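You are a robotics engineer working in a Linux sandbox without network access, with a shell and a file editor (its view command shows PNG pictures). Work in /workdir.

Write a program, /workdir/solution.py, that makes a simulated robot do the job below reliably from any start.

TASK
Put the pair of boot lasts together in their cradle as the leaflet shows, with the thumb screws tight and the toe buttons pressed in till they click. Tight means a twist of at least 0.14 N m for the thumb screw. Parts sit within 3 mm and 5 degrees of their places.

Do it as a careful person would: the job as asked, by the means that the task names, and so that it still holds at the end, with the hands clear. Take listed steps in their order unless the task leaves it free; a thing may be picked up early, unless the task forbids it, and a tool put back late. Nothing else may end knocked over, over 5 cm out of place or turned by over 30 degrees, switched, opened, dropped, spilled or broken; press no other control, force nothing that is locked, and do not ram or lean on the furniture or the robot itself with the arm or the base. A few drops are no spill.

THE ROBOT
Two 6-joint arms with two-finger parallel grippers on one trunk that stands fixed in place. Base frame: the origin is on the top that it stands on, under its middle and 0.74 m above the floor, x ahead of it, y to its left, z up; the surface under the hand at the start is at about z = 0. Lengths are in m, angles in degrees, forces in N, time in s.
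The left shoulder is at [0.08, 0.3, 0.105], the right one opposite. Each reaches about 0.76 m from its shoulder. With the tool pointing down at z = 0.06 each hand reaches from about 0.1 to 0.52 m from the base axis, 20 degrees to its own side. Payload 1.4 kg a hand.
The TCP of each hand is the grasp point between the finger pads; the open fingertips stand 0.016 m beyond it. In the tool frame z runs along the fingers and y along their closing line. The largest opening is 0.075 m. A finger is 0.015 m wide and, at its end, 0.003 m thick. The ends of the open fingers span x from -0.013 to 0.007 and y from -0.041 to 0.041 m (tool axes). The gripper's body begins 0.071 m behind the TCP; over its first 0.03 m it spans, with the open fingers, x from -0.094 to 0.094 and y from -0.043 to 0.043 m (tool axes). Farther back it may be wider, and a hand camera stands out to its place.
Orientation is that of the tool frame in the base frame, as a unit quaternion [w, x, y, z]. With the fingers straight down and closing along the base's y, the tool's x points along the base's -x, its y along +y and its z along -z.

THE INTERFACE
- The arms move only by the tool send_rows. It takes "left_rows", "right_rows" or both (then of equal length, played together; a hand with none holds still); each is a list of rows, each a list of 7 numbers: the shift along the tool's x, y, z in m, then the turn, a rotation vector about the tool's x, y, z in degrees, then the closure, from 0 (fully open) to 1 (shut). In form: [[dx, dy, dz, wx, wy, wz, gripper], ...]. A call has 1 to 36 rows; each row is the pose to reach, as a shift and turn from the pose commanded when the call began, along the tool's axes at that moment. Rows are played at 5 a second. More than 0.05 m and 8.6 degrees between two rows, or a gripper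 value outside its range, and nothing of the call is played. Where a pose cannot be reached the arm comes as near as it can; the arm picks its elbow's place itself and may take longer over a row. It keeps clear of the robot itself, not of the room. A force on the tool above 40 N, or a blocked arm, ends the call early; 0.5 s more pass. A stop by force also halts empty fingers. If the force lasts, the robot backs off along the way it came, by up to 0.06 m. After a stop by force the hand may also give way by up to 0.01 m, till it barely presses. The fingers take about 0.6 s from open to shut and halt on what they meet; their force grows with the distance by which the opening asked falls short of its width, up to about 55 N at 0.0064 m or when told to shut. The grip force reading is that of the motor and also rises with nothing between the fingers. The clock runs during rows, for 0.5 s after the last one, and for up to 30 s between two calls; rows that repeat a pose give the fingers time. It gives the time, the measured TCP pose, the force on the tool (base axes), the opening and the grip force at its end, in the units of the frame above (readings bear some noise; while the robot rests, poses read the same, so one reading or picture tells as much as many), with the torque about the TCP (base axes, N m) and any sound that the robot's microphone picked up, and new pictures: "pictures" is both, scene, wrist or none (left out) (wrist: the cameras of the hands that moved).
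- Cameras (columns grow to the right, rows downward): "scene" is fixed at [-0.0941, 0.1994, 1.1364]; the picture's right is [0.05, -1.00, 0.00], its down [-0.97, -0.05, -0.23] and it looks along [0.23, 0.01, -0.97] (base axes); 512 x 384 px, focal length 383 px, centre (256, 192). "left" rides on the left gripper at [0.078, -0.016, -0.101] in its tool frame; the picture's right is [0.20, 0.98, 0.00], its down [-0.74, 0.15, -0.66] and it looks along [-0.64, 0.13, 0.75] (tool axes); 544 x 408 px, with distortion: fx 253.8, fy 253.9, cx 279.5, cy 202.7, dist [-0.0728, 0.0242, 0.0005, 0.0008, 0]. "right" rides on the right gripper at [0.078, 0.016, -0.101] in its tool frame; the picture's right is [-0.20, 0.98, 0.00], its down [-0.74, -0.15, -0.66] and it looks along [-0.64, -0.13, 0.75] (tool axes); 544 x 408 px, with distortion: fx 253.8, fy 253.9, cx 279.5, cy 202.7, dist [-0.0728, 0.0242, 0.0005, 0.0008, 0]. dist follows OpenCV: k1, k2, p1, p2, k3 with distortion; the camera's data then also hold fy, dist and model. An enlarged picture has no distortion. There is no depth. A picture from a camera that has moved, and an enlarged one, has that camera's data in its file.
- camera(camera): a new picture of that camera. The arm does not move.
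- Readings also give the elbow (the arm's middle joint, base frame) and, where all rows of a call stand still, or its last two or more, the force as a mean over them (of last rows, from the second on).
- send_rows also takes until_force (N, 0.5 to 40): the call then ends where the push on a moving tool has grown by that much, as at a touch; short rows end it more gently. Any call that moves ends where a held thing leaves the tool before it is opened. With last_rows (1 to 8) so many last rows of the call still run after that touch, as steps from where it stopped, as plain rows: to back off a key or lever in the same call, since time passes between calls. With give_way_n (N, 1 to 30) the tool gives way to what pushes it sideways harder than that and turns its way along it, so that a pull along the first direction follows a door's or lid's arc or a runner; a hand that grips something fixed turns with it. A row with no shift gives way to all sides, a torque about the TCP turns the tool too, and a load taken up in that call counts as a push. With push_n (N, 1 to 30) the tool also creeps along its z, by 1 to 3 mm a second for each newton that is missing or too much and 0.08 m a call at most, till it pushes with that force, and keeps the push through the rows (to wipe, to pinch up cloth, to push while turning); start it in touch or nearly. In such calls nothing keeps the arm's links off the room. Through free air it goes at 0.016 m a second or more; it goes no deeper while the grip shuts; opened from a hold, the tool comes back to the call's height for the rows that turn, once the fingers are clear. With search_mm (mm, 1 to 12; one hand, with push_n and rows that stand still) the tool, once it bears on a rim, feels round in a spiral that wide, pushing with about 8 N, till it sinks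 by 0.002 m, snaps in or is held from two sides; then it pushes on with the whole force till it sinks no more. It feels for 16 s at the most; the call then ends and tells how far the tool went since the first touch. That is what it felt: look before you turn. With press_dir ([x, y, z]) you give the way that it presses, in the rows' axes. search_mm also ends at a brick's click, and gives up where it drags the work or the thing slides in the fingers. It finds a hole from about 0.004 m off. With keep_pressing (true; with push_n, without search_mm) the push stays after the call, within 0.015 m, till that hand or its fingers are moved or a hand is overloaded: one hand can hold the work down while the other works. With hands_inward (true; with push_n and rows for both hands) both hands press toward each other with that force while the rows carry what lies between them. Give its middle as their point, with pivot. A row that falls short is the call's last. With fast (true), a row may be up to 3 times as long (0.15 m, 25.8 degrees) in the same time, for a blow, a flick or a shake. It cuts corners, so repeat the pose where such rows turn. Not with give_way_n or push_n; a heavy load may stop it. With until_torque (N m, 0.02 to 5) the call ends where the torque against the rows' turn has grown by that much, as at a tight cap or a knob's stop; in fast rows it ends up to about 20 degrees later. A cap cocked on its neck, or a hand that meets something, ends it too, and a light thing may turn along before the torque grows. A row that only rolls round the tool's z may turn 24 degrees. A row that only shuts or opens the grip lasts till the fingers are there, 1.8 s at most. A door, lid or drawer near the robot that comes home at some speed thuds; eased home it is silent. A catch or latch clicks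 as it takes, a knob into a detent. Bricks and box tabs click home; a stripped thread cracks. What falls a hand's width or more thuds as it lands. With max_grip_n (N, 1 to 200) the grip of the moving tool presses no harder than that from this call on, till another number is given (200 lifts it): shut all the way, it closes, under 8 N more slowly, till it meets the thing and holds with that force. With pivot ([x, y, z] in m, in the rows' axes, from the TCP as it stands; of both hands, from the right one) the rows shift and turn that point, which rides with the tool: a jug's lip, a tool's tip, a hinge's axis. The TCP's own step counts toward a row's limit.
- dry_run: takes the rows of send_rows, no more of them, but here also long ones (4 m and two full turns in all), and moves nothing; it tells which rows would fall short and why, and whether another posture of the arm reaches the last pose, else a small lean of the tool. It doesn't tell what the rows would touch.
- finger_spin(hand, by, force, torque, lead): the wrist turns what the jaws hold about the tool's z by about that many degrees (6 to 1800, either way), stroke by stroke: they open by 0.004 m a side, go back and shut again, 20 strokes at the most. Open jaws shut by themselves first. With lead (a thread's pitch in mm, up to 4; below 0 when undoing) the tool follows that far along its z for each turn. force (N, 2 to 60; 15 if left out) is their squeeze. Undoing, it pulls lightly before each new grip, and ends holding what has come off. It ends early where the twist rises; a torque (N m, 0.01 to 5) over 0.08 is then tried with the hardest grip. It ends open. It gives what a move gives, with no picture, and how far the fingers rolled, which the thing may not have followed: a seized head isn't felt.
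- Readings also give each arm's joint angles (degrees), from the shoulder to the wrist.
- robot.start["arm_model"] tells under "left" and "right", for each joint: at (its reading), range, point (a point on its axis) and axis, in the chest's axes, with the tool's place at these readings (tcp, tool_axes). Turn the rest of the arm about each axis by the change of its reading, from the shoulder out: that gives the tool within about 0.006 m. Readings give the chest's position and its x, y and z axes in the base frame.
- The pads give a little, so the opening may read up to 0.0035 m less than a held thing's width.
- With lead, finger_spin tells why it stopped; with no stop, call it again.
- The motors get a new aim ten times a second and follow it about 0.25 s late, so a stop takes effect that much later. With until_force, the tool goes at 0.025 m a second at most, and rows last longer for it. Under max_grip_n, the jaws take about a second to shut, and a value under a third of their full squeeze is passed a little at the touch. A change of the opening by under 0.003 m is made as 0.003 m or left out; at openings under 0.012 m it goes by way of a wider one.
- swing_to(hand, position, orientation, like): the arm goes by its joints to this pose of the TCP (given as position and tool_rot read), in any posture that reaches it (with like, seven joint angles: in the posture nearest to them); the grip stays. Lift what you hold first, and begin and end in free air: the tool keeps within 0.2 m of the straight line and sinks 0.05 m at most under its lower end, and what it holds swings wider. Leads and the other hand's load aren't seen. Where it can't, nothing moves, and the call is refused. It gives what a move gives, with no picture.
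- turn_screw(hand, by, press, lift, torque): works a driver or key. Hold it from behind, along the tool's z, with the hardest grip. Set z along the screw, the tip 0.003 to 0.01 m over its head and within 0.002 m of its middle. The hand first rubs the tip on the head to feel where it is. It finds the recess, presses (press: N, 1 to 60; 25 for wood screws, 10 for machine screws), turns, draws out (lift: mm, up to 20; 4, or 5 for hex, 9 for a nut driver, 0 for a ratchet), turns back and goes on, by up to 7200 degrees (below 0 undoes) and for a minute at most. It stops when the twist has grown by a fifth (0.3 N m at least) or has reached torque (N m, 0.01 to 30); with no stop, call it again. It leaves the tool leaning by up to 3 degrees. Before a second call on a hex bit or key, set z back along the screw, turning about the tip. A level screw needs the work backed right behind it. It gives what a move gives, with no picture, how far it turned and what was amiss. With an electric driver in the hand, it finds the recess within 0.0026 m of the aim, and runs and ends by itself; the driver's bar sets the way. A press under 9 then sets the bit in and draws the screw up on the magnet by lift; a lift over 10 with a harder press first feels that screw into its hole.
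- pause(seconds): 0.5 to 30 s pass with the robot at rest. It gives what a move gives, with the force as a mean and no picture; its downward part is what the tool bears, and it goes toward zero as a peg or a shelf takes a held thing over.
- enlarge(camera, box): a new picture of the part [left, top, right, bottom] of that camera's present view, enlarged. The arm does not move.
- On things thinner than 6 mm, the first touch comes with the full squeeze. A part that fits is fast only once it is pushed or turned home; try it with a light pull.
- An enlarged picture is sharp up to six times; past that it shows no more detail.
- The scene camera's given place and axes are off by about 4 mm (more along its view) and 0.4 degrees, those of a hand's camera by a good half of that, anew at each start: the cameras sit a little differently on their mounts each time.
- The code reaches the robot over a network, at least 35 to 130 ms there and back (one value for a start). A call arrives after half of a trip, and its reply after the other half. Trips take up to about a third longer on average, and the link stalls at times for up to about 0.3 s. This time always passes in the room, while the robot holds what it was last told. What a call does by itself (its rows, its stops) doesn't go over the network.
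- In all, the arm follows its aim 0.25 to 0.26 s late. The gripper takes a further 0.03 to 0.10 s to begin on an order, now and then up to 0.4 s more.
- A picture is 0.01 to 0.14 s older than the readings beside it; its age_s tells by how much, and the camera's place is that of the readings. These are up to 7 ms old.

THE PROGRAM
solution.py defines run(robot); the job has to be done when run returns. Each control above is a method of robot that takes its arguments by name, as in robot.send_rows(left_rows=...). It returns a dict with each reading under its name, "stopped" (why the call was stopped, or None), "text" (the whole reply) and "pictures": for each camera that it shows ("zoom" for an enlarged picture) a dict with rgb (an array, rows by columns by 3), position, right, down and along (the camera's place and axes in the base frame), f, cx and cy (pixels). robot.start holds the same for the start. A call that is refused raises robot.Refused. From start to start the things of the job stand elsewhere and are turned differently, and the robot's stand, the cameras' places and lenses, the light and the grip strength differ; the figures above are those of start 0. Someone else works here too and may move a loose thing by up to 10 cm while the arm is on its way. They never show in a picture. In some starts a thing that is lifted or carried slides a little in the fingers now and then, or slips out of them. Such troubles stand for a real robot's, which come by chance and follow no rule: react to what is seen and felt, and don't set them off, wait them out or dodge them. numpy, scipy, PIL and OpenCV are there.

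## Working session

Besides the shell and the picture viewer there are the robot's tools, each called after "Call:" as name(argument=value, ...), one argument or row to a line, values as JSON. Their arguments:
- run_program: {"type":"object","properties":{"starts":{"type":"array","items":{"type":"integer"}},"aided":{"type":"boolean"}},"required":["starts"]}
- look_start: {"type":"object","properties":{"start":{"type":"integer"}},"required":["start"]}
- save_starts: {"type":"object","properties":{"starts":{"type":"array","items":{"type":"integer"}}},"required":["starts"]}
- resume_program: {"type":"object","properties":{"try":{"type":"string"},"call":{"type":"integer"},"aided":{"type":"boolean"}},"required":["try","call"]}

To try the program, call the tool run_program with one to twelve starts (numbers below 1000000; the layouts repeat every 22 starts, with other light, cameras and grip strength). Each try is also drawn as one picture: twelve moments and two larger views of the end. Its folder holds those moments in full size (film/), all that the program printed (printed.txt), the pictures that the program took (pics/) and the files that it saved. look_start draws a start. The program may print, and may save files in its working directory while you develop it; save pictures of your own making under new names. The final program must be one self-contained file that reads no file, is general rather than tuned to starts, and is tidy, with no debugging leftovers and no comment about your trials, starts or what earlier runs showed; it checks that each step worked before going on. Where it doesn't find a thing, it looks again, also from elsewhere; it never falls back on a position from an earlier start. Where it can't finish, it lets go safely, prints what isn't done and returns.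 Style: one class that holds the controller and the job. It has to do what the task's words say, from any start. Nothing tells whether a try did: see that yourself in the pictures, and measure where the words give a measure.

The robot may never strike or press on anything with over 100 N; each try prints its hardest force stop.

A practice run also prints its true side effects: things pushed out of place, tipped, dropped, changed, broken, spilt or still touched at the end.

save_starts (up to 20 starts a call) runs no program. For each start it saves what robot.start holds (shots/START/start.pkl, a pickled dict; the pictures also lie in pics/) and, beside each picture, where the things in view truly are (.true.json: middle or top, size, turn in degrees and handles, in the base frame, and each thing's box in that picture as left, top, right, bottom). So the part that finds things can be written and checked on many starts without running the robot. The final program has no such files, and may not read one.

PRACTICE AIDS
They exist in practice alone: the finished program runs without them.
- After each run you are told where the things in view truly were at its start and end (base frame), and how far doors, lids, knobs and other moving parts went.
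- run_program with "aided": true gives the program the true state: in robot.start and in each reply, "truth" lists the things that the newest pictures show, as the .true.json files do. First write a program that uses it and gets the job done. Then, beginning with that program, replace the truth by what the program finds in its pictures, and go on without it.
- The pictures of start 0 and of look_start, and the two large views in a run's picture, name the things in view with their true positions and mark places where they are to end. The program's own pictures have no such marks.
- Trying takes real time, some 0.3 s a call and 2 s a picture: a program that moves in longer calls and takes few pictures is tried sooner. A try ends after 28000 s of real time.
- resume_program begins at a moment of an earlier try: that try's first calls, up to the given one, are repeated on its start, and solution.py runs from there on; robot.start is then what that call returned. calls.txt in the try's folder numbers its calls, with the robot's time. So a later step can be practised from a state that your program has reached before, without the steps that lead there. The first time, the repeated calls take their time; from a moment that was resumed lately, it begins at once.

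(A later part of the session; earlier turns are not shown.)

```bash
cd /workdir; ls; ls dev; diff -r src tmp/src_038
```

```text
__pycache__
dev
kin_test.py
pics
runs
shots
solution.py
src
start0
tmp
tools_montage.py
base.py
bz.py
c.py
cal1.pkl
cal1.py
cal2.py
cal3.pkl
cal3.py
data.py
e.py
e1.py
e2.py
e3.py
e4.py
e5.py
e6.py
e7.py
ed.py
ends.py
f.sh
final.py
fit1.pkl
fit1.py
g1.py
g2.py
g3.py
g4.py
kin.py
l.sh
lay.py
lib.py
mk.sh
mock.py
pm.py
rec.py
reds.py
rp.py
shapes.py
show.py
t.py
t10.py
t11.py
t12.py
t13.py
t14.py
t15.py
t16.py
t17.py
t18.py
t19.py
t2.py
t20.py
t21.py
t22.py
t23.py
t24.py
t25.py
t26.py
t27.py
t28.py
t29.py
t3.py
t30.py
t31.py
t32.py
t33.py
t34.py
t35.py
t36.py
t37.py
t38.py
t39.py
t4.py
t40.py
t41.py
t42.py
t43.py
t44.py
t45.py
t46.py
t47.py
t5.py
t6.py
t7.py
t8.py
t9.py
tm.py
tm2.py
tr.py
v.py
vis0.py
x1.py
x10.py
x11.py
x12.py
x13.py
x14.py
x2.py
x3.py
x4.py
x5.py
x6.py
x7.py
x8.py
x9.py
diff -r src/c_wgrasp.py tmp/src_038/c_wgrasp.py
30c30
< HOLDS = {'fore': ((26, 42), (26, 35), (26, 42, 0, 180), (6, 19)),
---
> HOLDS = {'fore': ((26, 42), (26, 35), (26, 42, 0, 180)),
diff -r src/d_state.py tmp/src_038/d_state.py
59c59
<                             load=0.0, held=None, hold=None, barred=[], ways=[], sightings=0, parked=PARKED[name])
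---
>                             load=0.0, held=None, hold=None, barred=[], sightings=0, parked=PARKED[name])
diff -r src/e_motion.py tmp/src_038/e_motion.py
219d218
<                 arm.ways = arm.ways[-5:] + [stops[:-1]]
240,242c239,240
<         """Lift an arm out of the way of the other one and the fixed camera, if need be by going back as it came."""
<         ways = list(arm.ways)
<         for _ in range(6):
---
>         """Lift an arm out of the way of the other one and of the fixed camera."""
>         for _ in range(3):
246,249c244
<             if ways and all(self.travel(arm, stop) for stop in ways[-1][::-1]):
<                 ways.pop()
<             elif self.tool(arm)[2, 3] < 0.2:
<                 self.withdraw(arm, up=LIFT)
---
>             self.withdraw(arm, up=LIFT)
diff -r src/h_handle.py tmp/src_038/h_handle.py
131c131
<         place, wide = self.world_pose(part), max(arm.hold.opening * MM, shut + 7 * MM)
---
>         place = self.world_pose(part)
133c133
<         self.set_opening(arm, wide)
---
>         self.set_opening(arm, arm.hold.opening * MM)
135c135
<             if arm.opening < shut + 5 * MM:
---
>             if arm.opening < min(shut + 5 * MM, (arm.hold.opening - 2) * MM):
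139c139
<                 self.set_opening(arm, wide)
---
>                 self.set_opening(arm, arm.hold.opening * MM)
```

```bash
cd /workdir; wc -l src/*; cat src/e_motion.py
```

```text
   202 src/a_kin.py
   289 src/b_shapes.py
   322 src/c_vision.py
   125 src/c_wgrasp.py
   273 src/d_state.py
   255 src/e_motion.py
   481 src/f_search.py
   134 src/g_plan.py
   451 src/h_handle.py
   171 src/i_job.py
  2703 total

    # ------------------------------------------------------------------------------- room to move

    def arm_spheres(self, arm, postures, in_hand):
        """Centres and radii of spheres given in the tool frame, followed by those of the arm's links."""
        frames = links(arm.side, postures, self.foot(arm))
        frames[1] = inverse(self.foot(arm)) @ frames[1]
        groups = {6: in_hand, **ARM_SPHERES}
        return (np.concatenate([apply(frames[link], spheres[:, :3]) for link, spheres in groups.items()], -2),
                np.concatenate([spheres[:, 3] for spheres in groups.values()]))

    def other(self, arm):
        return self.arms[arm is self.arms[0]]

    def standing_points(self, without=None, later=False):
        """Points on the robot's stand and on all other things that no hand holds; now, or when it is a part's turn."""
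        clouds = [self.stands[self.daring]]
        for thing in [self.cradle] + self.parts:
            later = later and thing is not without
            if later and thing is not self.cradle:
                clouds.append(apply(self.seat(thing), thing.shape.points))
            elif thing.pose is not None and thing.holder is None and thing is not without:
                clouds.append(apply(thing.pose, thing.shape.points))
        return np.concatenate(clouds)

    def room(self, arm, without=None, floor=0.0, parked=False, later=False):
        """Everything that an arm has to keep clear of, with the other arm as it stands or as it will be parked."""
        other = self.other(arm)
        q = other.parked if parked else self.true_posture(other)
        spheres = np.column_stack(self.arm_spheres(other, q, self.carried(other)))
        root = apply(links(other.side, q)[1], grid([0], [0], np.arange(0, 0.15, 0.035)))
        root = np.c_[root, np.full(len(root), 0.048 - self.daring / 4)]
        spheres = np.r_[spheres[spheres[:, 3] > 9 * MM] + [0, 0, 0, 0.018], root]
        clouds = [self.standing_points(without, later), self.clutter_points(), sphere_points(spheres)]
        return Record(tree=cKDTree(np.concatenate(clouds), balanced_tree=False), floor=floor)

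    def gaps(self, arm, postures, room, in_hand):
        """Free distance round each sphere of hand and arm, and then the guard's, for a stack of true postures."""
        centres, radii = self.arm_spheres(arm, postures, in_hand)
        free = np.minimum(room.tree.query(centres, distance_upper_bound=0.085, eps=0.1)[0], 0.085)
        free = np.minimum(free, centres[..., 2] - np.maximum(room.floor, self.support(centres)))
        free = np.minimum(free, self.wall - centres[..., 1])
        upper_arm, hand = links(arm.side, postures, self.foot(arm))[1], slice(len(in_hand))
        local = apply(inverse(upper_arm), centres[:, hand])
        free[:, hand] = np.minimum(free[:, hand], segment_distance(local, (0, 0, 0), (0, 0, 0.264)) - 0.04)
        return np.c_[free - radii, guard_gap(postures - arm.errors[OFFSET]) + GUARD_DOUBT]

    def within_limits(self, arm, postures):
        """Degrees that true postures have to spare; negative out of reach, close above the shoulder or if barred."""
        q = postures - arm.errors[OFFSET]
        upper, lower, hand = np.moveaxis(np.cumsum(q[..., 1:4], -1) * DEGREE, -1, 0)
        ahead = 0.02 + 0.264 * np.sin(upper) + 0.245 * np.sin(lower) - 0.06 * np.cos(lower) + 0.074 * np.sin(hand)
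        spare = np.nan_to_num(np.minimum(np.minimum(q - LOWEST, HIGHEST - q).min(-1), (ahead - 0.06) * 300), nan=-99)
        if arm.barred:
            spare = np.minimum(spare, cKDTree(arm.barred).query(np.nan_to_num(postures))[0] - SHUNNED)
        return spare

    def leaned(self, arm, tools):
        """A stack of tool poses, each leaning outward as far as the arm needs to reach it well."""
        axes = unit(np.cross(tools[:, :3, 3] - shoulder(arm.side), [0, 0, 1]))
        tools, spare = tools.copy(), self.within_limits(arm, self.postures(arm, tools))
        for _ in range(3):
            short = np.flatnonzero(spare < 8)
            if len(short):
                tried = pose(Rotation.from_rotvec(axes[short] * 5 * DEGREE).as_matrix() @ tools[short, :3, :3],
                             tools[short, :3, 3])
                gained = self.within_limits(arm, self.postures(arm, tried))
                better = gained >= spare[short]
                tools[short[better]], spare[short[better]] = tried[better], gained[better]
        return tools

    def carried(self, arm, opening=None):
        """Spheres of the hand and of what it holds."""
        spheres = hand_spheres(arm.side, arm.opening if opening is None else opening)
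        if arm.held is None:
            return spheres
        points = apply(arm.held.pose, thin(arm.held.shape.points, 0.016 if arm.held.kind in BLOCKS else 0.008))
        return np.r_[spheres, np.c_[points, np.full(len(points), 3 * MM)]]

    def free_way(self, arm, start, end, room, in_hand, margin):
        """Whether the straight way in joint space keeps the margin, or no less than its two ends do."""
        shares = np.linspace(0, 1, 3 + int(np.abs(end - start) @ JOINT_LEVERS / 0.03))
        postures = start + np.outer(shares, end - start)
        spare = self.within_limits(arm, postures)
        if spare.min() < min(0, spare[0], spare[-1]):
            return False
        gaps = self.gaps(arm, postures, room, in_hand)
        travel = shares[:, None] * (np.abs(end - start) @ JOINT_LEVERS)
        needed = np.minimum(gaps[0] + 0.1 * travel, gaps[-1] + 0.1 * travel[::-1]) - 3 * MM
        return bool(np.all(gaps >= np.minimum(margin, needed)))

    def route(self, arm, goal, room, in_hand, margin):
        """Postures from the present one to the goal by a short free way, or None."""
        start = self.true_posture(arm)
        if self.free_way(arm, start, goal, room, in_hand, margin):
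            return [start, goal]
        scales = self.random.uniform(0.15, 1, (900, 1))
        stops = start + self.random.random((900, 1)) * (goal - start)
        stops += scales * (self.random.normal(size=(900, 6)) * [12, 14, 14, 18, 12, 25] + [0, -14, -14, 0, 0, 0])
        stops = stops[self.within_limits(arm, stops) > 2]
        stops = stops[self.gaps(arm, stops, room, in_hand).min(1) > margin + 5 * MM]
        outward, inward = (np.abs(stops - end) @ JOINT_LEVERS for end in (start, goal))
        firsts, lasts = [], []
        for stop in stops[np.argsort(outward + inward)[:90]]:
            first, last = (self.free_way(arm, end, stop, room, in_hand, margin) for end in (start, goal))
            if first and last:
                return [start, stop, goal]
            for a, b in [(stop, b) for b in lasts[:3] if first] + [(a, stop) for a in firsts[:3] if last]:
                if self.free_way(arm, a, b, room, in_hand, margin):
                    return [start, a, b, goal]
            firsts += [stop] * first
            lasts += [stop] * last
        return None

    # ------------------------------------------------------------------------------- moving

    def resync(self, arm):
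        """Make the commanded pose known again, by commanding the pose that the arm reads."""
        q = np.clip(arm.q + arm.sag, LOWEST + 0.5, HIGHEST - 0.5)
        arm.command = tool_pose(arm.side, q)
        x, y, z, w = Rotation.from_matrix(arm.command[:3, :3]).as_quat().tolist()
        try:
            self.note(self.robot.swing_to(hand=arm.name, position=arm.command[:3, 3].tolist(),
                                          orientation=[w, x, y, z], like=np.insert(q, 2, 0).tolist()))
        except self.robot.Refused:
            arm.command = tool_pose(arm.side, arm.q)
            self.log('resync refused')

    def rows(self, arm, commands):
        twists = to_twist(inverse(arm.command) @ commands)
        rows = np.c_[twists[:, :3], unwound(twists[:, 3:]) / DEGREE, np.full(len(twists), arm.grip)]
        return {f'{arm.name}_rows': rows.tolist()}

    def send(self, arm, commands, **options):
        """Play commanded tool poses as rows; gives the last reply, with 'complete' false if it ended early."""
        for first in range(0, len(commands), 36):
            rows = self.rows(arm, commands[first:first + 36])
            reply = self.note(self.robot.send_rows(**rows, pictures='none', **options))
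            reply['complete'] = not reply['stopped'] and 'out of reach' not in reply['text']
            arm.command = commands[first:first + 36][-1]
            if not reply['complete']:
                self.resync(arm)
                break
        return reply

    def commands_for(self, arm, postures):
        """Tool poses to command so that the arm truly passes through these postures, and the last readings due."""
        lead, sense, leads, senses = np.zeros(6), arm.sense, [], []
        for step in np.diff(postures, axis=0, prepend=self.true_posture(arm)[None]):
            lead, sense = np.clip(lead + 6 * step, -1, 1), np.clip(sense + 5 * step, -1, 1)
            leads.append(lead)
            senses.append(sense)
        readings = postures - self.misreading(arm, postures, np.array(senses))
        aims = np.clip(readings + arm.sag + STICKING * np.array(leads), LOWEST + 0.3, HIGHEST - 0.3)
        return tool_pose(arm.side, aims), readings[-1]

    def paced(self, commands, speed):
        """Rows along a finely sampled way that start and end gently; speed is in metres a second."""
        steps = to_twist(inverse(commands[:-1]) @ commands[1:])
        rows = np.maximum(norm(steps[:, :3]) / (speed / 5), norm(steps[:, 3:]) / (min(8, 2 + 30 * speed) * DEGREE))
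        rows = np.r_[0, np.cumsum(rows + 1e-9)]
        count = int(np.ceil(rows[-1] + min(1.3, rows[-1])))
        pace = np.minimum(1, 0.55 * np.minimum(np.arange(count) + 1, count - np.arange(count) - 0.2))
        where = np.interp(np.cumsum(pace) / pace.sum() * rows[-1], rows, np.arange(len(rows)))
        before = np.minimum(where.astype(int), len(steps) - 1)
        return commands[before] @ from_twist(steps[before] * (where - before)[:, None])

    def follow(self, arm, legs, speed, learn=1.0, **options):
        """Move along legs of finely sampled true postures, and learn that share of the arm's sag at the end.

        A move that is to learn goes through free air; if it ends in a touch, the arm eases off.
        """
        commands, due = self.commands_for(arm, np.concatenate(legs))
        rows, last = [], arm.command
        for leg in np.split(commands, np.cumsum([len(leg) for leg in legs[:-1]], dtype=int)):
            miss = to_twist(inverse(leg[0]) @ last)
            rows.append(self.paced(leg @ from_twist(np.outer(np.linspace(1, 0, len(leg)), miss)), speed))
            last = rows[-1][-1]
        reply = self.send(arm, np.concatenate(rows + [last[None]]), **options)
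        self.log('~', learn, due - arm.q, (self.tool(arm)[:3, 3] - self.tool(arm, legs[-1][-1])[:3, 3]) / MM, legs[-1][-1] - legs[0][0])
        arm.load = norm(reply[f'{arm.name}_wrist_force'])
        if reply['complete'] and learn and arm.load > TOUCH:
            self.log('touch', reply[f'{arm.name}_wrist_force'])
            reply['complete'] = False
            self.resync(arm)
        elif reply['complete']:
            arm.sag = np.clip(arm.sag + learn * np.clip(due - arm.q, -2.5, 2.5), -3, 3)
        return reply

    def steer(self, arm, goals, speed=0.05, learn=0.6, **options):
        """Move the tool straight through one or more poses; false if they are out of reach or the arm is stopped."""
        tools = np.r_[self.tool(arm)[None], np.reshape(goals, (-1, 4, 4))]
        legs = [self.postures(arm, blend(a, b, np.linspace(0, 1, 12))) for a, b in zip(tools, tools[1:])]
        if np.isnan(legs).any():
            return False
        return self.follow(arm, legs, speed, learn, **options)['complete']

    def permitted(self, arm, way, onward):
        """Whether the robot would let an arm go a way and onward, once it is under way; bars what it won't."""
        postures = np.r_[way[np.linspace(0, len(way) - 1, 37 - len(onward)).astype(int)[1:]], onward]
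        text = self.robot.dry_run(**self.rows(arm, self.commands_for(arm, postures)[0]))['text']
        short = [int(row) - 1 for row in re.findall(r'\d+', text.partition('(')[0])]
        short = [row for count, row in enumerate(short) if row != count or row > 8]
        on_way = [row for row in short if row < 36 - len(onward)]
        arm.barred += list(postures[on_way or short[-1:]])
        short and self.log('barred', arm.name, postures[short[0]], short[0], len(short), guard_gap(postures[short[0]] - arm.errors[OFFSET]) / MM, text.partition('(')[2][:70])
        return not short

    def travel(self, arm, goal, room=None, onward=np.zeros((0, 6))):
        """Go to a true posture through free air; false if there is no way there and onward, or the arm was stopped."""
        room, in_hand = room or self.room(arm), self.carried(arm, max(arm.opening, FULL_OPENING * (1 - arm.grip)))
        for margin in (0.022, 0.022, 0.012, 0.012, 0.006):
            if self.within_limits(arm, np.r_[goal[None], onward]).min() <= 0:
                break
            stops = self.route(arm, goal, room, in_hand, margin)
            legs = stops and [np.linspace(a, b, 40) for a, b in zip(stops, stops[1:])]
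            if legs and self.permitted(arm, np.concatenate(legs), onward):
                reply = self.follow(arm, legs, 0.22, 0.85)
                arm.ways = arm.ways[-5:] + [stops[:-1]]
                if not reply['complete'] and 'left the tool' not in (reply['stopped'] or ''):
                    self.back_off(arm, np.concatenate(legs))
                return reply['complete']
        return False

    def back_off(self, arm, postures):
        """After a stop on a way, bar what lies just ahead and go a little way back."""
        along = np.cumsum(norm(np.diff(postures, axis=0, prepend=postures[:1])))
        here = along[norm(postures - self.true_posture(arm)).argmin()]
        arm.barred.append(postures[np.abs(along - here - 3).argmin()])
        behind = postures[np.abs(along - here + 8).argmin()]
        self.follow(arm, [np.linspace(self.true_posture(arm), behind, 12)], 0.08, 0)

    def set_opening(self, arm, opening, **options):
        grip = 1 - min(opening / FULL_OPENING, 1)
        if abs(grip - arm.grip) > 0.01:
            arm.grip = grip
            self.send(arm, np.stack([arm.command] * 3), **options)

    def park(self, arm):
        """Lift an arm out of the way of the other one and the fixed camera, if need be by going back as it came."""
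        ways = list(arm.ways)
        for _ in range(6):
            if np.abs(self.true_posture(arm) - arm.parked).max() < 8 or self.travel(arm, arm.parked):
                return
            arm.barred = [q for q in arm.barred if norm(q - arm.parked) > 2 * SHUNNED]
            if ways and all(self.travel(arm, stop) for stop in ways[-1][::-1]):
                ways.pop()
            elif self.tool(arm)[2, 3] < 0.2:
                self.withdraw(arm, up=LIFT)

    def wake(self, arm):
        """Shut the fingers and rise from the pose in which the arm was left."""
        self.resync(arm)
        arm.grip = 1.0
        self.follow(arm, [np.linspace(self.true_posture(arm), arm.parked, 40)], 0.2)
```

```bash
cd /workdir; cat src/h_handle.py
```

```text
    # ------------------------------------------------------------------------------- taking and leaving

    def inspect(self, arm, part, others=(), marks=np.zeros((0, 3))):
        """Measure a part closely, together with other things and marks near it; false if it doesn't show."""
        def enlarged():
            points = np.r_[apply(self.world_pose(part), part.shape.sparse), marks]
            close = self.zoom(view, points) if part.kind in PROFILES else None
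            return close is not None and part.name in self.track(close, [part, *others])

        view = self.observe(arm)
        seen = part.pose is not None and (enlarged() or part.name in view.seen)
        if not seen and part.pose is not None:
            if part.holder and part.kind != 'button':
                self.unsettle(part, 10)
            fit = self.measure(view, part, 3 if part.holder else 7, 7)
            seen = self.convincing(view, part, fit) and fit.share > 0.5
            if seen:
                self.loosen(part, 5, 1 if part.holder and part.kind == 'button' else 7)
                self.absorb(view, part, fit)
                enlarged()
        return seen and part.pose is not None

    def miss(self, arm, goal, points):
        """How far points given in the tool frame are from where the goal puts them; height counts for less."""
        return norm((apply(self.tool(arm), points) - apply(goal, points)) * [1, 1, 0.6]).max()

    def settle(self, arm, goal, points, tolerance, tries=3):
        """Steer to a pose, and again till the readings tell that the points have got there."""
        for _ in range(tries):
            if self.miss(arm, goal, points) > tolerance and not self.steer(arm, goal):
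                return False
        return self.miss(arm, goal, points) < 5 * MM

    def reach(self, arm, goal, then):
        """Travel to a tool pose, leaning where the arm needs that, if the tool can go on from there to another."""
        postures = self.postures(arm, blend(self.leaned(arm, goal[None])[0], then, np.linspace(0, 1, 5)))
        return self.travel(arm, postures[0], onward=postures[1:])

    def withdraw(self, arm, back=0.0, up=0.0):
        """Move the tool back along its fingers or straight up by so many millimetres."""
        goal = shift(0, 0, up * MM) @ self.tool(arm) @ shift(0, 0, -back * MM)
        return self.steer(arm, self.leaned(arm, goal[None]), 0.07, 0.4)

    def shun(self, arm, tool):
        """Keep later plans away from a tool pose that has failed."""
        arm.barred += [q for q in self.postures(arm, tool[None]) if np.isfinite(q).all()]

    def lose(self, part):
        """Give up what was known of a part's place, except where to begin the search."""
        if part.pose is not None:
            part.last_seen = self.world_pose(part)[:3, 3]
        if part.holder:
            part.holder.held = None
        part.pose, part.holder, part.seated, part.done, self.views = None, None, False, False, []

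    def snagged(self, arm):
        """Whether a fingertip has come down on a thing that the map shows close by; that spot is then avoided."""
        tips = apply(self.tool(arm), grid([1.5 * MM], np.multiply((1, -1), arm.opening / 2 + 2 * MM), [16 * MM]))
        distances = cKDTree(self.clutter_points()[:, :2]).query(tips[:, :2])[0]
        if arm.load < LIGHT_TOUCH or distances.min() > 0.025 or self.daring == DARING[-1]:
            return False
        self.log('snagged', arm.load, tips[distances.argmin()] / MM, distances / MM)
        self.snags += list(tips[distances.argmin()] + circle(0, 0, 0, 3) * MM)
        return True

    def approach(self, arm, part, grasp, hold):
        """Bring the fingers by sight to a grasp on a part; false if they can't or the part isn't where it was."""
        thought = part.pose
        self.set_opening(arm, min(arm.opening, hold.opening * MM))
        if not self.reach(arm, part.pose @ grasp @ shift(0, 0, -hold.back * MM), part.pose @ grasp):
            self.shun(arm, thought @ grasp)
            return False
        self.set_opening(arm, hold.opening * MM)
        if not part.seated:
            self.loosen(part, (1.5, 1.5, 0.2), (0.1, 0.1, 2))
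        seen = self.inspect(arm, part) or part.seated and part.kind == 'button'
        if not seen and part.pose is not None and self.withdraw(arm, up=LIFT):
            seen = self.inspect(arm, part)
            self.withdraw(arm, up=-LIFT * seen)
        if not seen:
            self.shun(arm, thought @ grasp)
            self.lose(part)
            return False
        if norm(apply(part.pose, part.shape.sparse) - apply(thought, part.shape.sparse)).max() > 0.008:
            return False
        if self.steer(arm, self.leaned(arm, (part.pose @ grasp @ shift(0, 0, -0.02))[None])):
            self.inspect(arm, part)
            tolerance = (1.5 if part.kind in BLOCKS else 0.9) * MM
            there = part.pose is not None and self.settle(arm, part.pose @ grasp, np.array([[0, 0, 0.014]]), tolerance)
            if not self.snagged(arm) and there:
                return True
        self.shun(arm, thought @ grasp)
        self.withdraw(arm, hold.back)
        return False

    def pick(self, arm, part, grasp, hold):
        """Take a part and lift it; false if the fingers didn't get it."""
        if not self.approach(arm, part, grasp, hold):
            return False
        held = inverse(self.tool(arm)) @ part.pose
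        self.set_opening(arm, 0.0)
        self.log('closed', part.name, arm.opening, to_twist(grasp @ held))
        if arm.opening < (EMPTY if part.kind in BLOCKS else 0.6 * hold.width * MM):
            self.set_opening(arm, hold.opening * MM)
            self.withdraw(arm, hold.back)
            self.lose(part)
            return False
        if part.kind in PROFILES and hold.across:
            squared = from_twist(np.r_[0, 0, 0, np.cross([0, held[1, 2], 0], held[:3, 2])]) @ held
            self.put(part, pose(squared[:3, :3], held[:3, 3] * [1, 0, 1]), (1.2, 0.4, 1.2), (1, 2, 1), arm)
        else:
            self.put(part, held, 2, 2.5, arm)
        arm.held, arm.hold, part.seated, self.latched = part, hold, False, False
        self.withdraw(arm, up=LIFT)
        return self.still_held(arm)

    def still_held(self, arm):
        """Whether the fingers still feel the part that they took; if not, it has to be found again."""
        if arm.held and arm.opening < EMPTY:
            self.log('slipped', arm.held.name, self.world_pose(arm.held)[:3, 3])
            self.lose(arm.held)
        return arm.held is not None

    def let_go(self, arm):
        """Ease off, open the fingers round the held part and draw them back.

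        If a rim hems them in they rise first, and a finger that lies under the part slides out level.
        """
        part, shut = arm.held, arm.opening
        place, wide = self.world_pose(part), max(arm.hold.opening * MM, shut + 7 * MM)
        self.steer(arm, self.tool(arm), learn=0)
        self.set_opening(arm, wide)
        for _ in range(4):
            if arm.opening < shut + 5 * MM:
                self.log('hemmed', arm.opening)
                self.set_opening(arm, 0.0)
                self.steer(arm, shift(0, 0, 2 * MM) @ self.tool(arm), learn=0)
                self.set_opening(arm, wide)
        arm.held = None
        self.put(part, place, 1.5, 2)
        tool = self.tool(arm)
        if part.kind in BLOCKS and abs(tool[2, 1]) > 0.7:
            self.steer(arm, shift(*-0.04 * unit(tool[:3, 2] * [1, 1, 0])) @ tool, learn=0)
        self.withdraw(arm, arm.hold.back, 6 * (part.kind in PROFILES))

    def carry(self, arm, goals, above, costs):
        """Carry the held part over the cheapest of some poses that can be reached; gives its index or None."""
        for _ in range(6):
            if not self.still_held(arm):
                break
            for self.daring in [daring for daring in DARING if daring >= self.daring]:
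                self.clutter = None
                prices = costs(self.room(arm), inverse(arm.held.pose)[None])[:, 0]
                if np.isfinite(prices).any():
                    break
            else:
                break
            tool = goals[prices.argmin()] @ inverse(arm.held.pose)
            if self.reach(arm, shift(*above) @ tool, tool):
                return prices.argmin()
            if self.still_held(arm):
                self.shun(arm, tool)
        return None

    def set_down(self, arm, part, leaving):
        """Leave the held part on the table, at whichever of some places is best."""
        spins = spins_of(part, leaving.places[:200], 7.5)
        poses, dislikes = spins.reshape(-1, 4, 4), np.repeat(leaving.costs[:200], spins.shape[1])[:, None]
        chosen = self.carry(arm, poses, (0, 0, LIFT * MM),
                            lambda room, grasps: self.table_costs(arm, room, arm.hold, poses, grasps) + dislikes)
        if chosen is None:
            return
        place = poses[chosen]
        self.unsettle(part, 3)
        self.inspect(arm, part)
        for height in (7, 0.5):
            if self.still_held(arm):
                self.steer(arm, shift(0, 0, height * MM) @ place @ inverse(part.pose), learn=0.6 * (height > 1))
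        if self.still_held(arm):
            self.let_go(arm)
            level_place = shift(*part.pose[:2, 3], place[2, 3]) @ pose(place[:3, :3])
            self.put(part, level_place, (2, 2, 0.3), (0.2, 0.2, 3) if part.kind in BLOCKS else (1, 1, 8))
            stays = np.allclose(leaving.places, leaving.rests) and (part.kind in PROFILES or place[2, 2] > 0.99)
            if not stays or not self.inspect(arm, part):
                self.lose(part)
                self.observe(arm)

    # ------------------------------------------------------------------------------- fitting

    def beneath(self, part):
        """The cradle and the seated blocks of the last that a part belongs to."""
        return [self.cradle] + [other for other in self.parts if other.seated and other.side == part.side
                                and other.kind in BLOCKS and other is not part]

    def insert(self, arm, part):
        """Carry the held part to its seat, aim it by sight, lower it in and let go; false if it hasn't gone in."""
        handling, attitudes = HANDLING[part.kind], attitudes_of(part)[0]

        def goal(offset):
            return self.seat(part) @ shift(*(offset + aside) * MM) @ attitudes[chosen] @ inverse(part.pose)

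        low, aside = np.add(handling.stages[-1], (0, 0, handling.slack)) * MM, np.zeros(3)
        chosen = self.carry(arm, self.seat(part) @ shift(*low) @ attitudes,
                            self.seat(part)[:3, :3] @ (np.multiply(handling.approach[0], MM) - low),
                            lambda room, grasps: self.seating_costs(arm, room, part, grasps))
        if chosen is None:
            return False
        for attempt in range(7):
            aside = (attempt > 1) * 1.2 * turn(Z, 100 * attempt - 110)[:3, 0]
            self.unsettle(part, 6 if attempt and part.kind != 'button' else 1.5)
            if not self.aim(arm, part, goal, handling.approach[1:] * (attempt == 0) + handling.approach[-1:] * 2):
                break
            if self.lower(arm, part, goal, feel=attempt > 0 and part.kind == 'button'):
                self.let_go(arm)
                return True
            if not self.still_held(arm) or not self.steer(arm, goal(handling.approach[-1]), learn=0):
                break
        if self.still_held(arm):
            self.shun(arm, goal(handling.stages[-1]))
            self.steer(arm, self.leaned(arm, goal(handling.approach[0])[None]))
        return False

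    def aim(self, arm, part, goal, offsets):
        """Bring the held part by sight to these offsets from its seat; false if it is lost or the arm falls short."""
        handling, bottom = HANDLING[part.kind], part.shape.sparse[:, 2].min()
        foot = part.shape.sparse[part.shape.sparse[:, 2] < bottom + 0.005]
        mouth = circle(0, 0, bottom / MM + handling.depth, 14) * MM
        self.loosen_last(part.side, (0.6, 0.6, 0.1), (0.1, 0.1, 0.3))
        for block in self.beneath(part)[1:]:
            if block.kind in (handling.by[0], handling.toward[0]):
                self.loosen(block, (0.3, 0.3, 0.05), (0.05, 0.05, 0.2))
        for offset in offsets:
            if self.still_held(arm):
                self.inspect(arm, part, self.beneath(part), apply(self.seat(part), mouth))
            if not self.still_held(arm):
                return False
            self.log('aim', part.name, round(self.miss(arm, goal(offset), apply(part.pose, foot)) / MM, 1), [n[0] + n.split()[-1][0] for n in self.views[-1].seen] if self.views else '')
            if not self.settle(arm, goal(offset), apply(part.pose, foot), 0.7 * MM):
                return False
        return self.still_held(arm)

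    def lower(self, arm, part, goal, feel):
        """Lower the held part stage by stage, feeling round for the hole if need be; false where it stays above."""
        handling = HANDLING[part.kind]

        def lag(lead=0.0):
            heights = np.stack([self.tool(arm), goal(offset)]) @ part.pose @ [lead, 0, 0, 1]
            return (heights[0, 2] - heights[1, 2]) / MM + min(offset[2], 0) - 25 * lead

        for offset in handling.stages:
            if part.kind == 'heel' and offset is handling.stages[-1]:
                return self.land_heel(arm, part, goal)
            self.steer(arm, goal(offset), 0.025, 0)
            if self.still_held(arm) and handling.slack < lag() < handling.slack + 3.5:
                self.steer(arm, goal(np.subtract(offset, (0, 0, lag() + 1))), 0.025, 0)
            if feel and self.still_held(arm) and lag() > handling.slack:
                self.log('feel')
                self.push_down(arm, 8, 5, search_mm=3)
                if self.still_held(arm):
                    self.steer(arm, goal(offset), 0.025, 0)
            entering = part.kind == 'heel' and offset is handling.stages[1]
            if entering and self.still_held(arm):
                self.unsettle(part, 3)
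                self.inspect(arm, part, self.beneath(part))
            if not self.still_held(arm):
                return False
            self.log('stage', offset, to_twist(inverse(self.seat(part)) @ self.world_pose(part)) / np.r_[[MM] * 3, [DEGREE] * 3])
            if lag(0.06 * entering) > handling.slack:
                return False
        return True

    def land_heel(self, arm, heel, goal):
        """Bring a heel down the last bit, nudging the last forward so far that the heel clears the pocket's rim."""
        behind = (inverse(self.seat(heel)) @ self.last_frame('cradle', heel.side))[0, 3] / MM + ORIGINS['heel'][0]
        ahead, (high, low) = np.clip(behind + 1, 0, 3), [stage[2] for stage in HANDLING['heel'].stages[-2:]]
        self.loosen_last(heel.side, (0.5 + ahead / 2, 0.1, 0.05), 0.05)
        if ahead > 1:
            self.steer(arm, goal((ahead, 0, high)), 0.025, 0)
        for offset in ((ahead, 0, low), (ahead + 2.5, 0, low - 1)):
            if not self.still_held(arm):
                return False
            self.steer(arm, goal(offset), 0.025, 0)
            lag = (self.world_pose(heel) - self.seat(heel))[2, 3] / MM
            self.log('land', behind, offset, to_twist(inverse(self.seat(heel)) @ self.world_pose(heel)) / np.r_[[MM] * 3, [DEGREE] * 3])
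            if lag < 1.5:
                break
            self.loosen_last(heel.side, (1.5, 0.1, 0.05), 0.05)
        return self.still_held(arm) and lag < 4

    def push_down(self, arm, force, rows, **options):
        """Press straight down with a force, and ease off again."""
        reply = self.send(arm, np.stack([arm.command] * rows), push_n=force, press_dir=(-arm.command[2, :3]).tolist(),
                          **options)
        self.log('pushed', force, reply.get('heard'), self.tool(arm)[:3, 3] / MM, reply[arm.name + '_wrist_force'])
        self.resync(arm)
        return reply

    def check_button(self, arm, button, too_high=False):
        """Look how a button lies in its socket: upright, which gets the benefit of the doubt, leaning or overturned."""
        self.loosen_last(button.side, (1.5, 1.5, 0.2), (0.1, 0.1, 0.5))
        self.put(button, self.seat(button), 1, 2)
        view = self.photograph(arm)
        self.track(view, self.beneath(button))
        close = self.zoom(view, apply(self.seat(button), 1.6 * button.shape.sparse))
        if close:
            self.track(close, self.beneath(button)[1:2])
        askew = np.stack([shift(out * MM, 0, up * MM) @ turn(Y, tilt) for out, up, tilt in BUTTON_ASKEW])
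        askew = np.concatenate(turn(Z, np.arange(0, 360, 30))[:, None] @ askew)
        places = self.seat(button) @ np.r_[turn(X, [0, 180]), askew]
        fits = [self.try_at(close or view, button, place, 1, 4 if index else 1.5) for index, place in enumerate(places)]
        scores = np.array([(fit.matched - 0.3).sum() / np.sqrt(fit.count) if fit else -9 for fit in fits])
        self.log('lean', scores[:2], scores[2::2].max(), scores[3::2].max())
        scores[0] += -np.inf if too_high else 1.5
        self.put(button, places[scores.argmax()], 1, 3)
        button.seated = scores.argmax() == 0

    def in_seat(self, part):
        off, block = inverse(self.seat(part)) @ part.pose, part.kind in BLOCKS
        if part.kind == 'heel' and off[2] @ [-ORIGINS['heel'][0] * MM, 0, 0, 1] > 2.3 * MM:
            return False
        return (norm(off[:2, 3]) < 3 * MM and off[2, 3] < (2.5 + 1.5 * HANDLING[part.kind].proud + (not block)) * MM
                and off[2, 2] > np.cos((2.5 if block else 12) * DEGREE))

    def check_seated(self, arm, part):
        """Look, if need be from a second place, whether a part that was let go lies in its seat."""
        if part.kind == 'button':
            return self.check_button(arm, part)
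        released = self.seat(part) if part.pose is None else part.pose
        for again in (False, True):
            if again and not self.withdraw(arm, up=LIFT):
                break
            if part.kind in PROFILES:
                self.put(part, self.seat(part) @ shift(0, 0, HANDLING[part.kind].proud * MM), (0.7, 0.7, 3), 2)
            else:
                part.seated = flush = part.kind == 'instep'
                self.put(part, level(released, self.seat(part)[2, 3]), 0.8 if flush else 1.5, 0.4 if flush else 1.2)
            seen = self.inspect(arm, part, self.beneath(part))
            self.log('seated?', part.name, seen and to_twist(inverse(self.seat(part)) @ part.pose) / np.r_[[MM] * 3, [DEGREE] * 3])
            part.seated = seen and self.in_seat(part)
            if part.seated:
                break
        if not seen:
            self.lose(part)
        elif part.seated and part.kind in BLOCKS:
            self.put(part, level(part.pose, self.seat(part)[2, 3]), (0.7, 0.7, 0.2), (0.15, 0.15, 0.7))

    # ------------------------------------------------------------------------------- fastening

    def stances(self, part, spot, leans, hold):
        """Grasps round a seated part that have it at a spot in the tool frame: by arm, lean and clockwise heading."""
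        self.put(part, pose(position=part.pose[:3, 3]), (0.7, 0.7, 1), 1)
        grasps = turn(Z, np.arange(0, -360, -10)) @ DOWN @ turn(Y, leans)[:, None] @ shift(*np.negative(spot) * MM)
        costs = [self.stance_costs(arm, self.room(arm, without=part, parked=True), part.pose @ grasps, hold, 0, 0)
                 + 0.7 * (arm is not self.busy) for arm in self.arms]
        return grasps, np.array(costs) + np.abs(leans)[:, None] / 15

    def stands_proud(self, arm, part):
        """By how many millimetres a seated turned part is seen to stand above its final place; NaN if unseen."""
        self.put(part, self.seat(part) @ shift(0, 0, HANDLING[part.kind].proud / 2 * MM), (0.7, 0.7, 2), 1.5)
        if not self.inspect(arm, part, self.beneath(part)):
            return np.nan
        self.log('proud', part.name, (part.pose[:3, 3] - self.seat(part)[:3, 3]) / MM)
        return (part.pose[2, 3] - self.seat(part)[2, 3]) / MM

    def widest_sweep(self, screw, hold):
        """The arm that can turn a seated screw farthest in one stroke and the grasps along that stroke, or None."""
        grasps, costs = self.stances(screw, (1, 0, 13), np.array([0, -8, 8, -16, 16, -24, 24]), hold)
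        headings = (np.arange(36)[:, None] + np.arange(23)) % 36
        worst = np.maximum.accumulate(costs[:, :, headings], -1)
        merits = np.log(np.arange(23) + 0.01) - 0.15 * worst
        arm, lean, first, steps = np.unravel_index(merits.argmax(), merits.shape)
        return (self.arms[arm], grasps[lean, headings[first, :steps + 1]]) if steps >= 4 else None

    def swivel(self, arm, screw, grasps, speed, sink=0.0, **options):
        """Turn the hand about a screw through a series of grasps, going down by so much on the way."""
        if len(grasps) < 2:
            return {'complete': True, 'stopped': None}
        tools = shift(0, 0, np.linspace(0, -sink, len(grasps))) @ pose(position=screw.pose[:3, 3]) @ grasps
        postures = self.postures(arm, tools)
        if np.isnan(postures).any():
            return {'complete': False, 'stopped': None}
        return self.follow(arm, [postures], speed, 0 if options else 0.6, **options)

    def turn_down(self, arm, screw, grasps, hold):
        """Turn a screw stroke by stroke: quickly and lightly till it binds, then twice slowly up to the twist."""
        here, bound, turned, pads = len(grasps) // 2, 0, 0, np.array([[0, 0, 0.013]])
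        while turned < 3000:
            firm = bound or turned > 2200
            first = max(0, here - 5) if firm else 0
            if not self.swivel(arm, screw, grasps[first:here + 1][::-1], 0.2)['complete']:
                return False
            if turned < 500 or firm:
                self.loosen(screw, (0.3, 0.3, 0.5), 0.1)
                self.inspect(arm, screw, self.beneath(screw))
            self.settle(arm, pose(position=screw.pose[:3, 3]) @ grasps[first], pads, 1.5 * MM)
            self.set_opening(arm, 0.0, max_grip_n=200 if firm else 15)
            gripped, stroke = arm.opening > 0.015, grasps[first:first + 6] if firm else grasps
            reply = gripped and self.swivel(arm, screw, stroke, 0.01 if firm else 0.2, len(stroke) * PITCH / 20 * MM,
                                            until_torque=TWIST if firm else 0.08)
            here = norm(rotation_vector(inverse(pose(position=screw.pose[:3, 3]) @ grasps) @ self.tool(arm))).argmin()
            self.log('stroke', firm, turned, here - first, arm.opening, reply and (reply['stopped'], reply[arm.name + '_wrist_torque'], reply[arm.name + '_wrist_force']), (self.tool(arm) @ [0, 0, 0.013, 1] - screw.pose[:, 3])[:3] / MM, (screw.pose - self.seat(screw))[2, 3] / MM)
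            self.set_opening(arm, hold.opening * MM, max_grip_n=200)
            held_back = gripped and 'torque' in (reply['stopped'] or '')
            if not held_back and not (gripped and reply['complete']):
                return False
            bound, turned = held_back * (max(bound, firm) + 1), turned + 10 * max(here - first, 3)
            if bound == 3:
                return True
            sunk = screw.pose[2, 3] - (here - first) * PITCH / 36 * MM
            screw.pose[2, 3] = max(sunk, self.seat(screw)[2, 3])
        return False

    def tighten(self, screw):
        """Turn a seated screw down by its head; true if it has stood the twist and its head is seen to be down."""
        hold = Record(opening=32, back=35)
        sweep = self.widest_sweep(screw, hold)
        if sweep is None:
            return False
        arm, grasps = sweep
        self.employ(arm)
        self.log('over', screw.name, arm.name, len(grasps))
        if not screw.seated or not self.approach(arm, screw, grasps[len(grasps) // 2], hold):
            return False
        tight = self.turn_down(arm, screw, grasps, hold)
        self.withdraw(arm, hold.back)
        return not self.stands_proud(arm, screw) > 3 and tight

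    def press(self, button):
        """Press a seated button with the shut fingertips, harder each time, till it clicks."""
        hold = Record(opening=0, back=35)
        grasps, costs = self.stances(button, (1.5, 0, 25), np.array([0, -8, 8, -16, 16, -24, 24]), hold)
        arm, *best = np.unravel_index(costs.argmin(), costs.shape)
        arm, grasp = self.arms[arm], grasps[tuple(best)]
        if self.latched or np.isinf(costs.min()):
            return self.latched
        self.employ(arm)
        self.log('over', button.name, arm.name, costs.min())
        if not button.seated or not self.approach(arm, button, grasp, hold):
            return False
        for force in PUSHES:
            if not self.latched:
                self.push_down(arm, force, 12)
        proud = (self.tool(arm) @ inverse(grasp) - self.seat(button))[2, 3] / MM
        self.log('pressed', self.latched, proud)
        self.withdraw(arm, hold.back)
        if not self.latched and proud < -8:
            self.lose(button)
        elif not self.latched:
            self.check_button(arm, button, too_high=proud > 2)
        return self.latched
```

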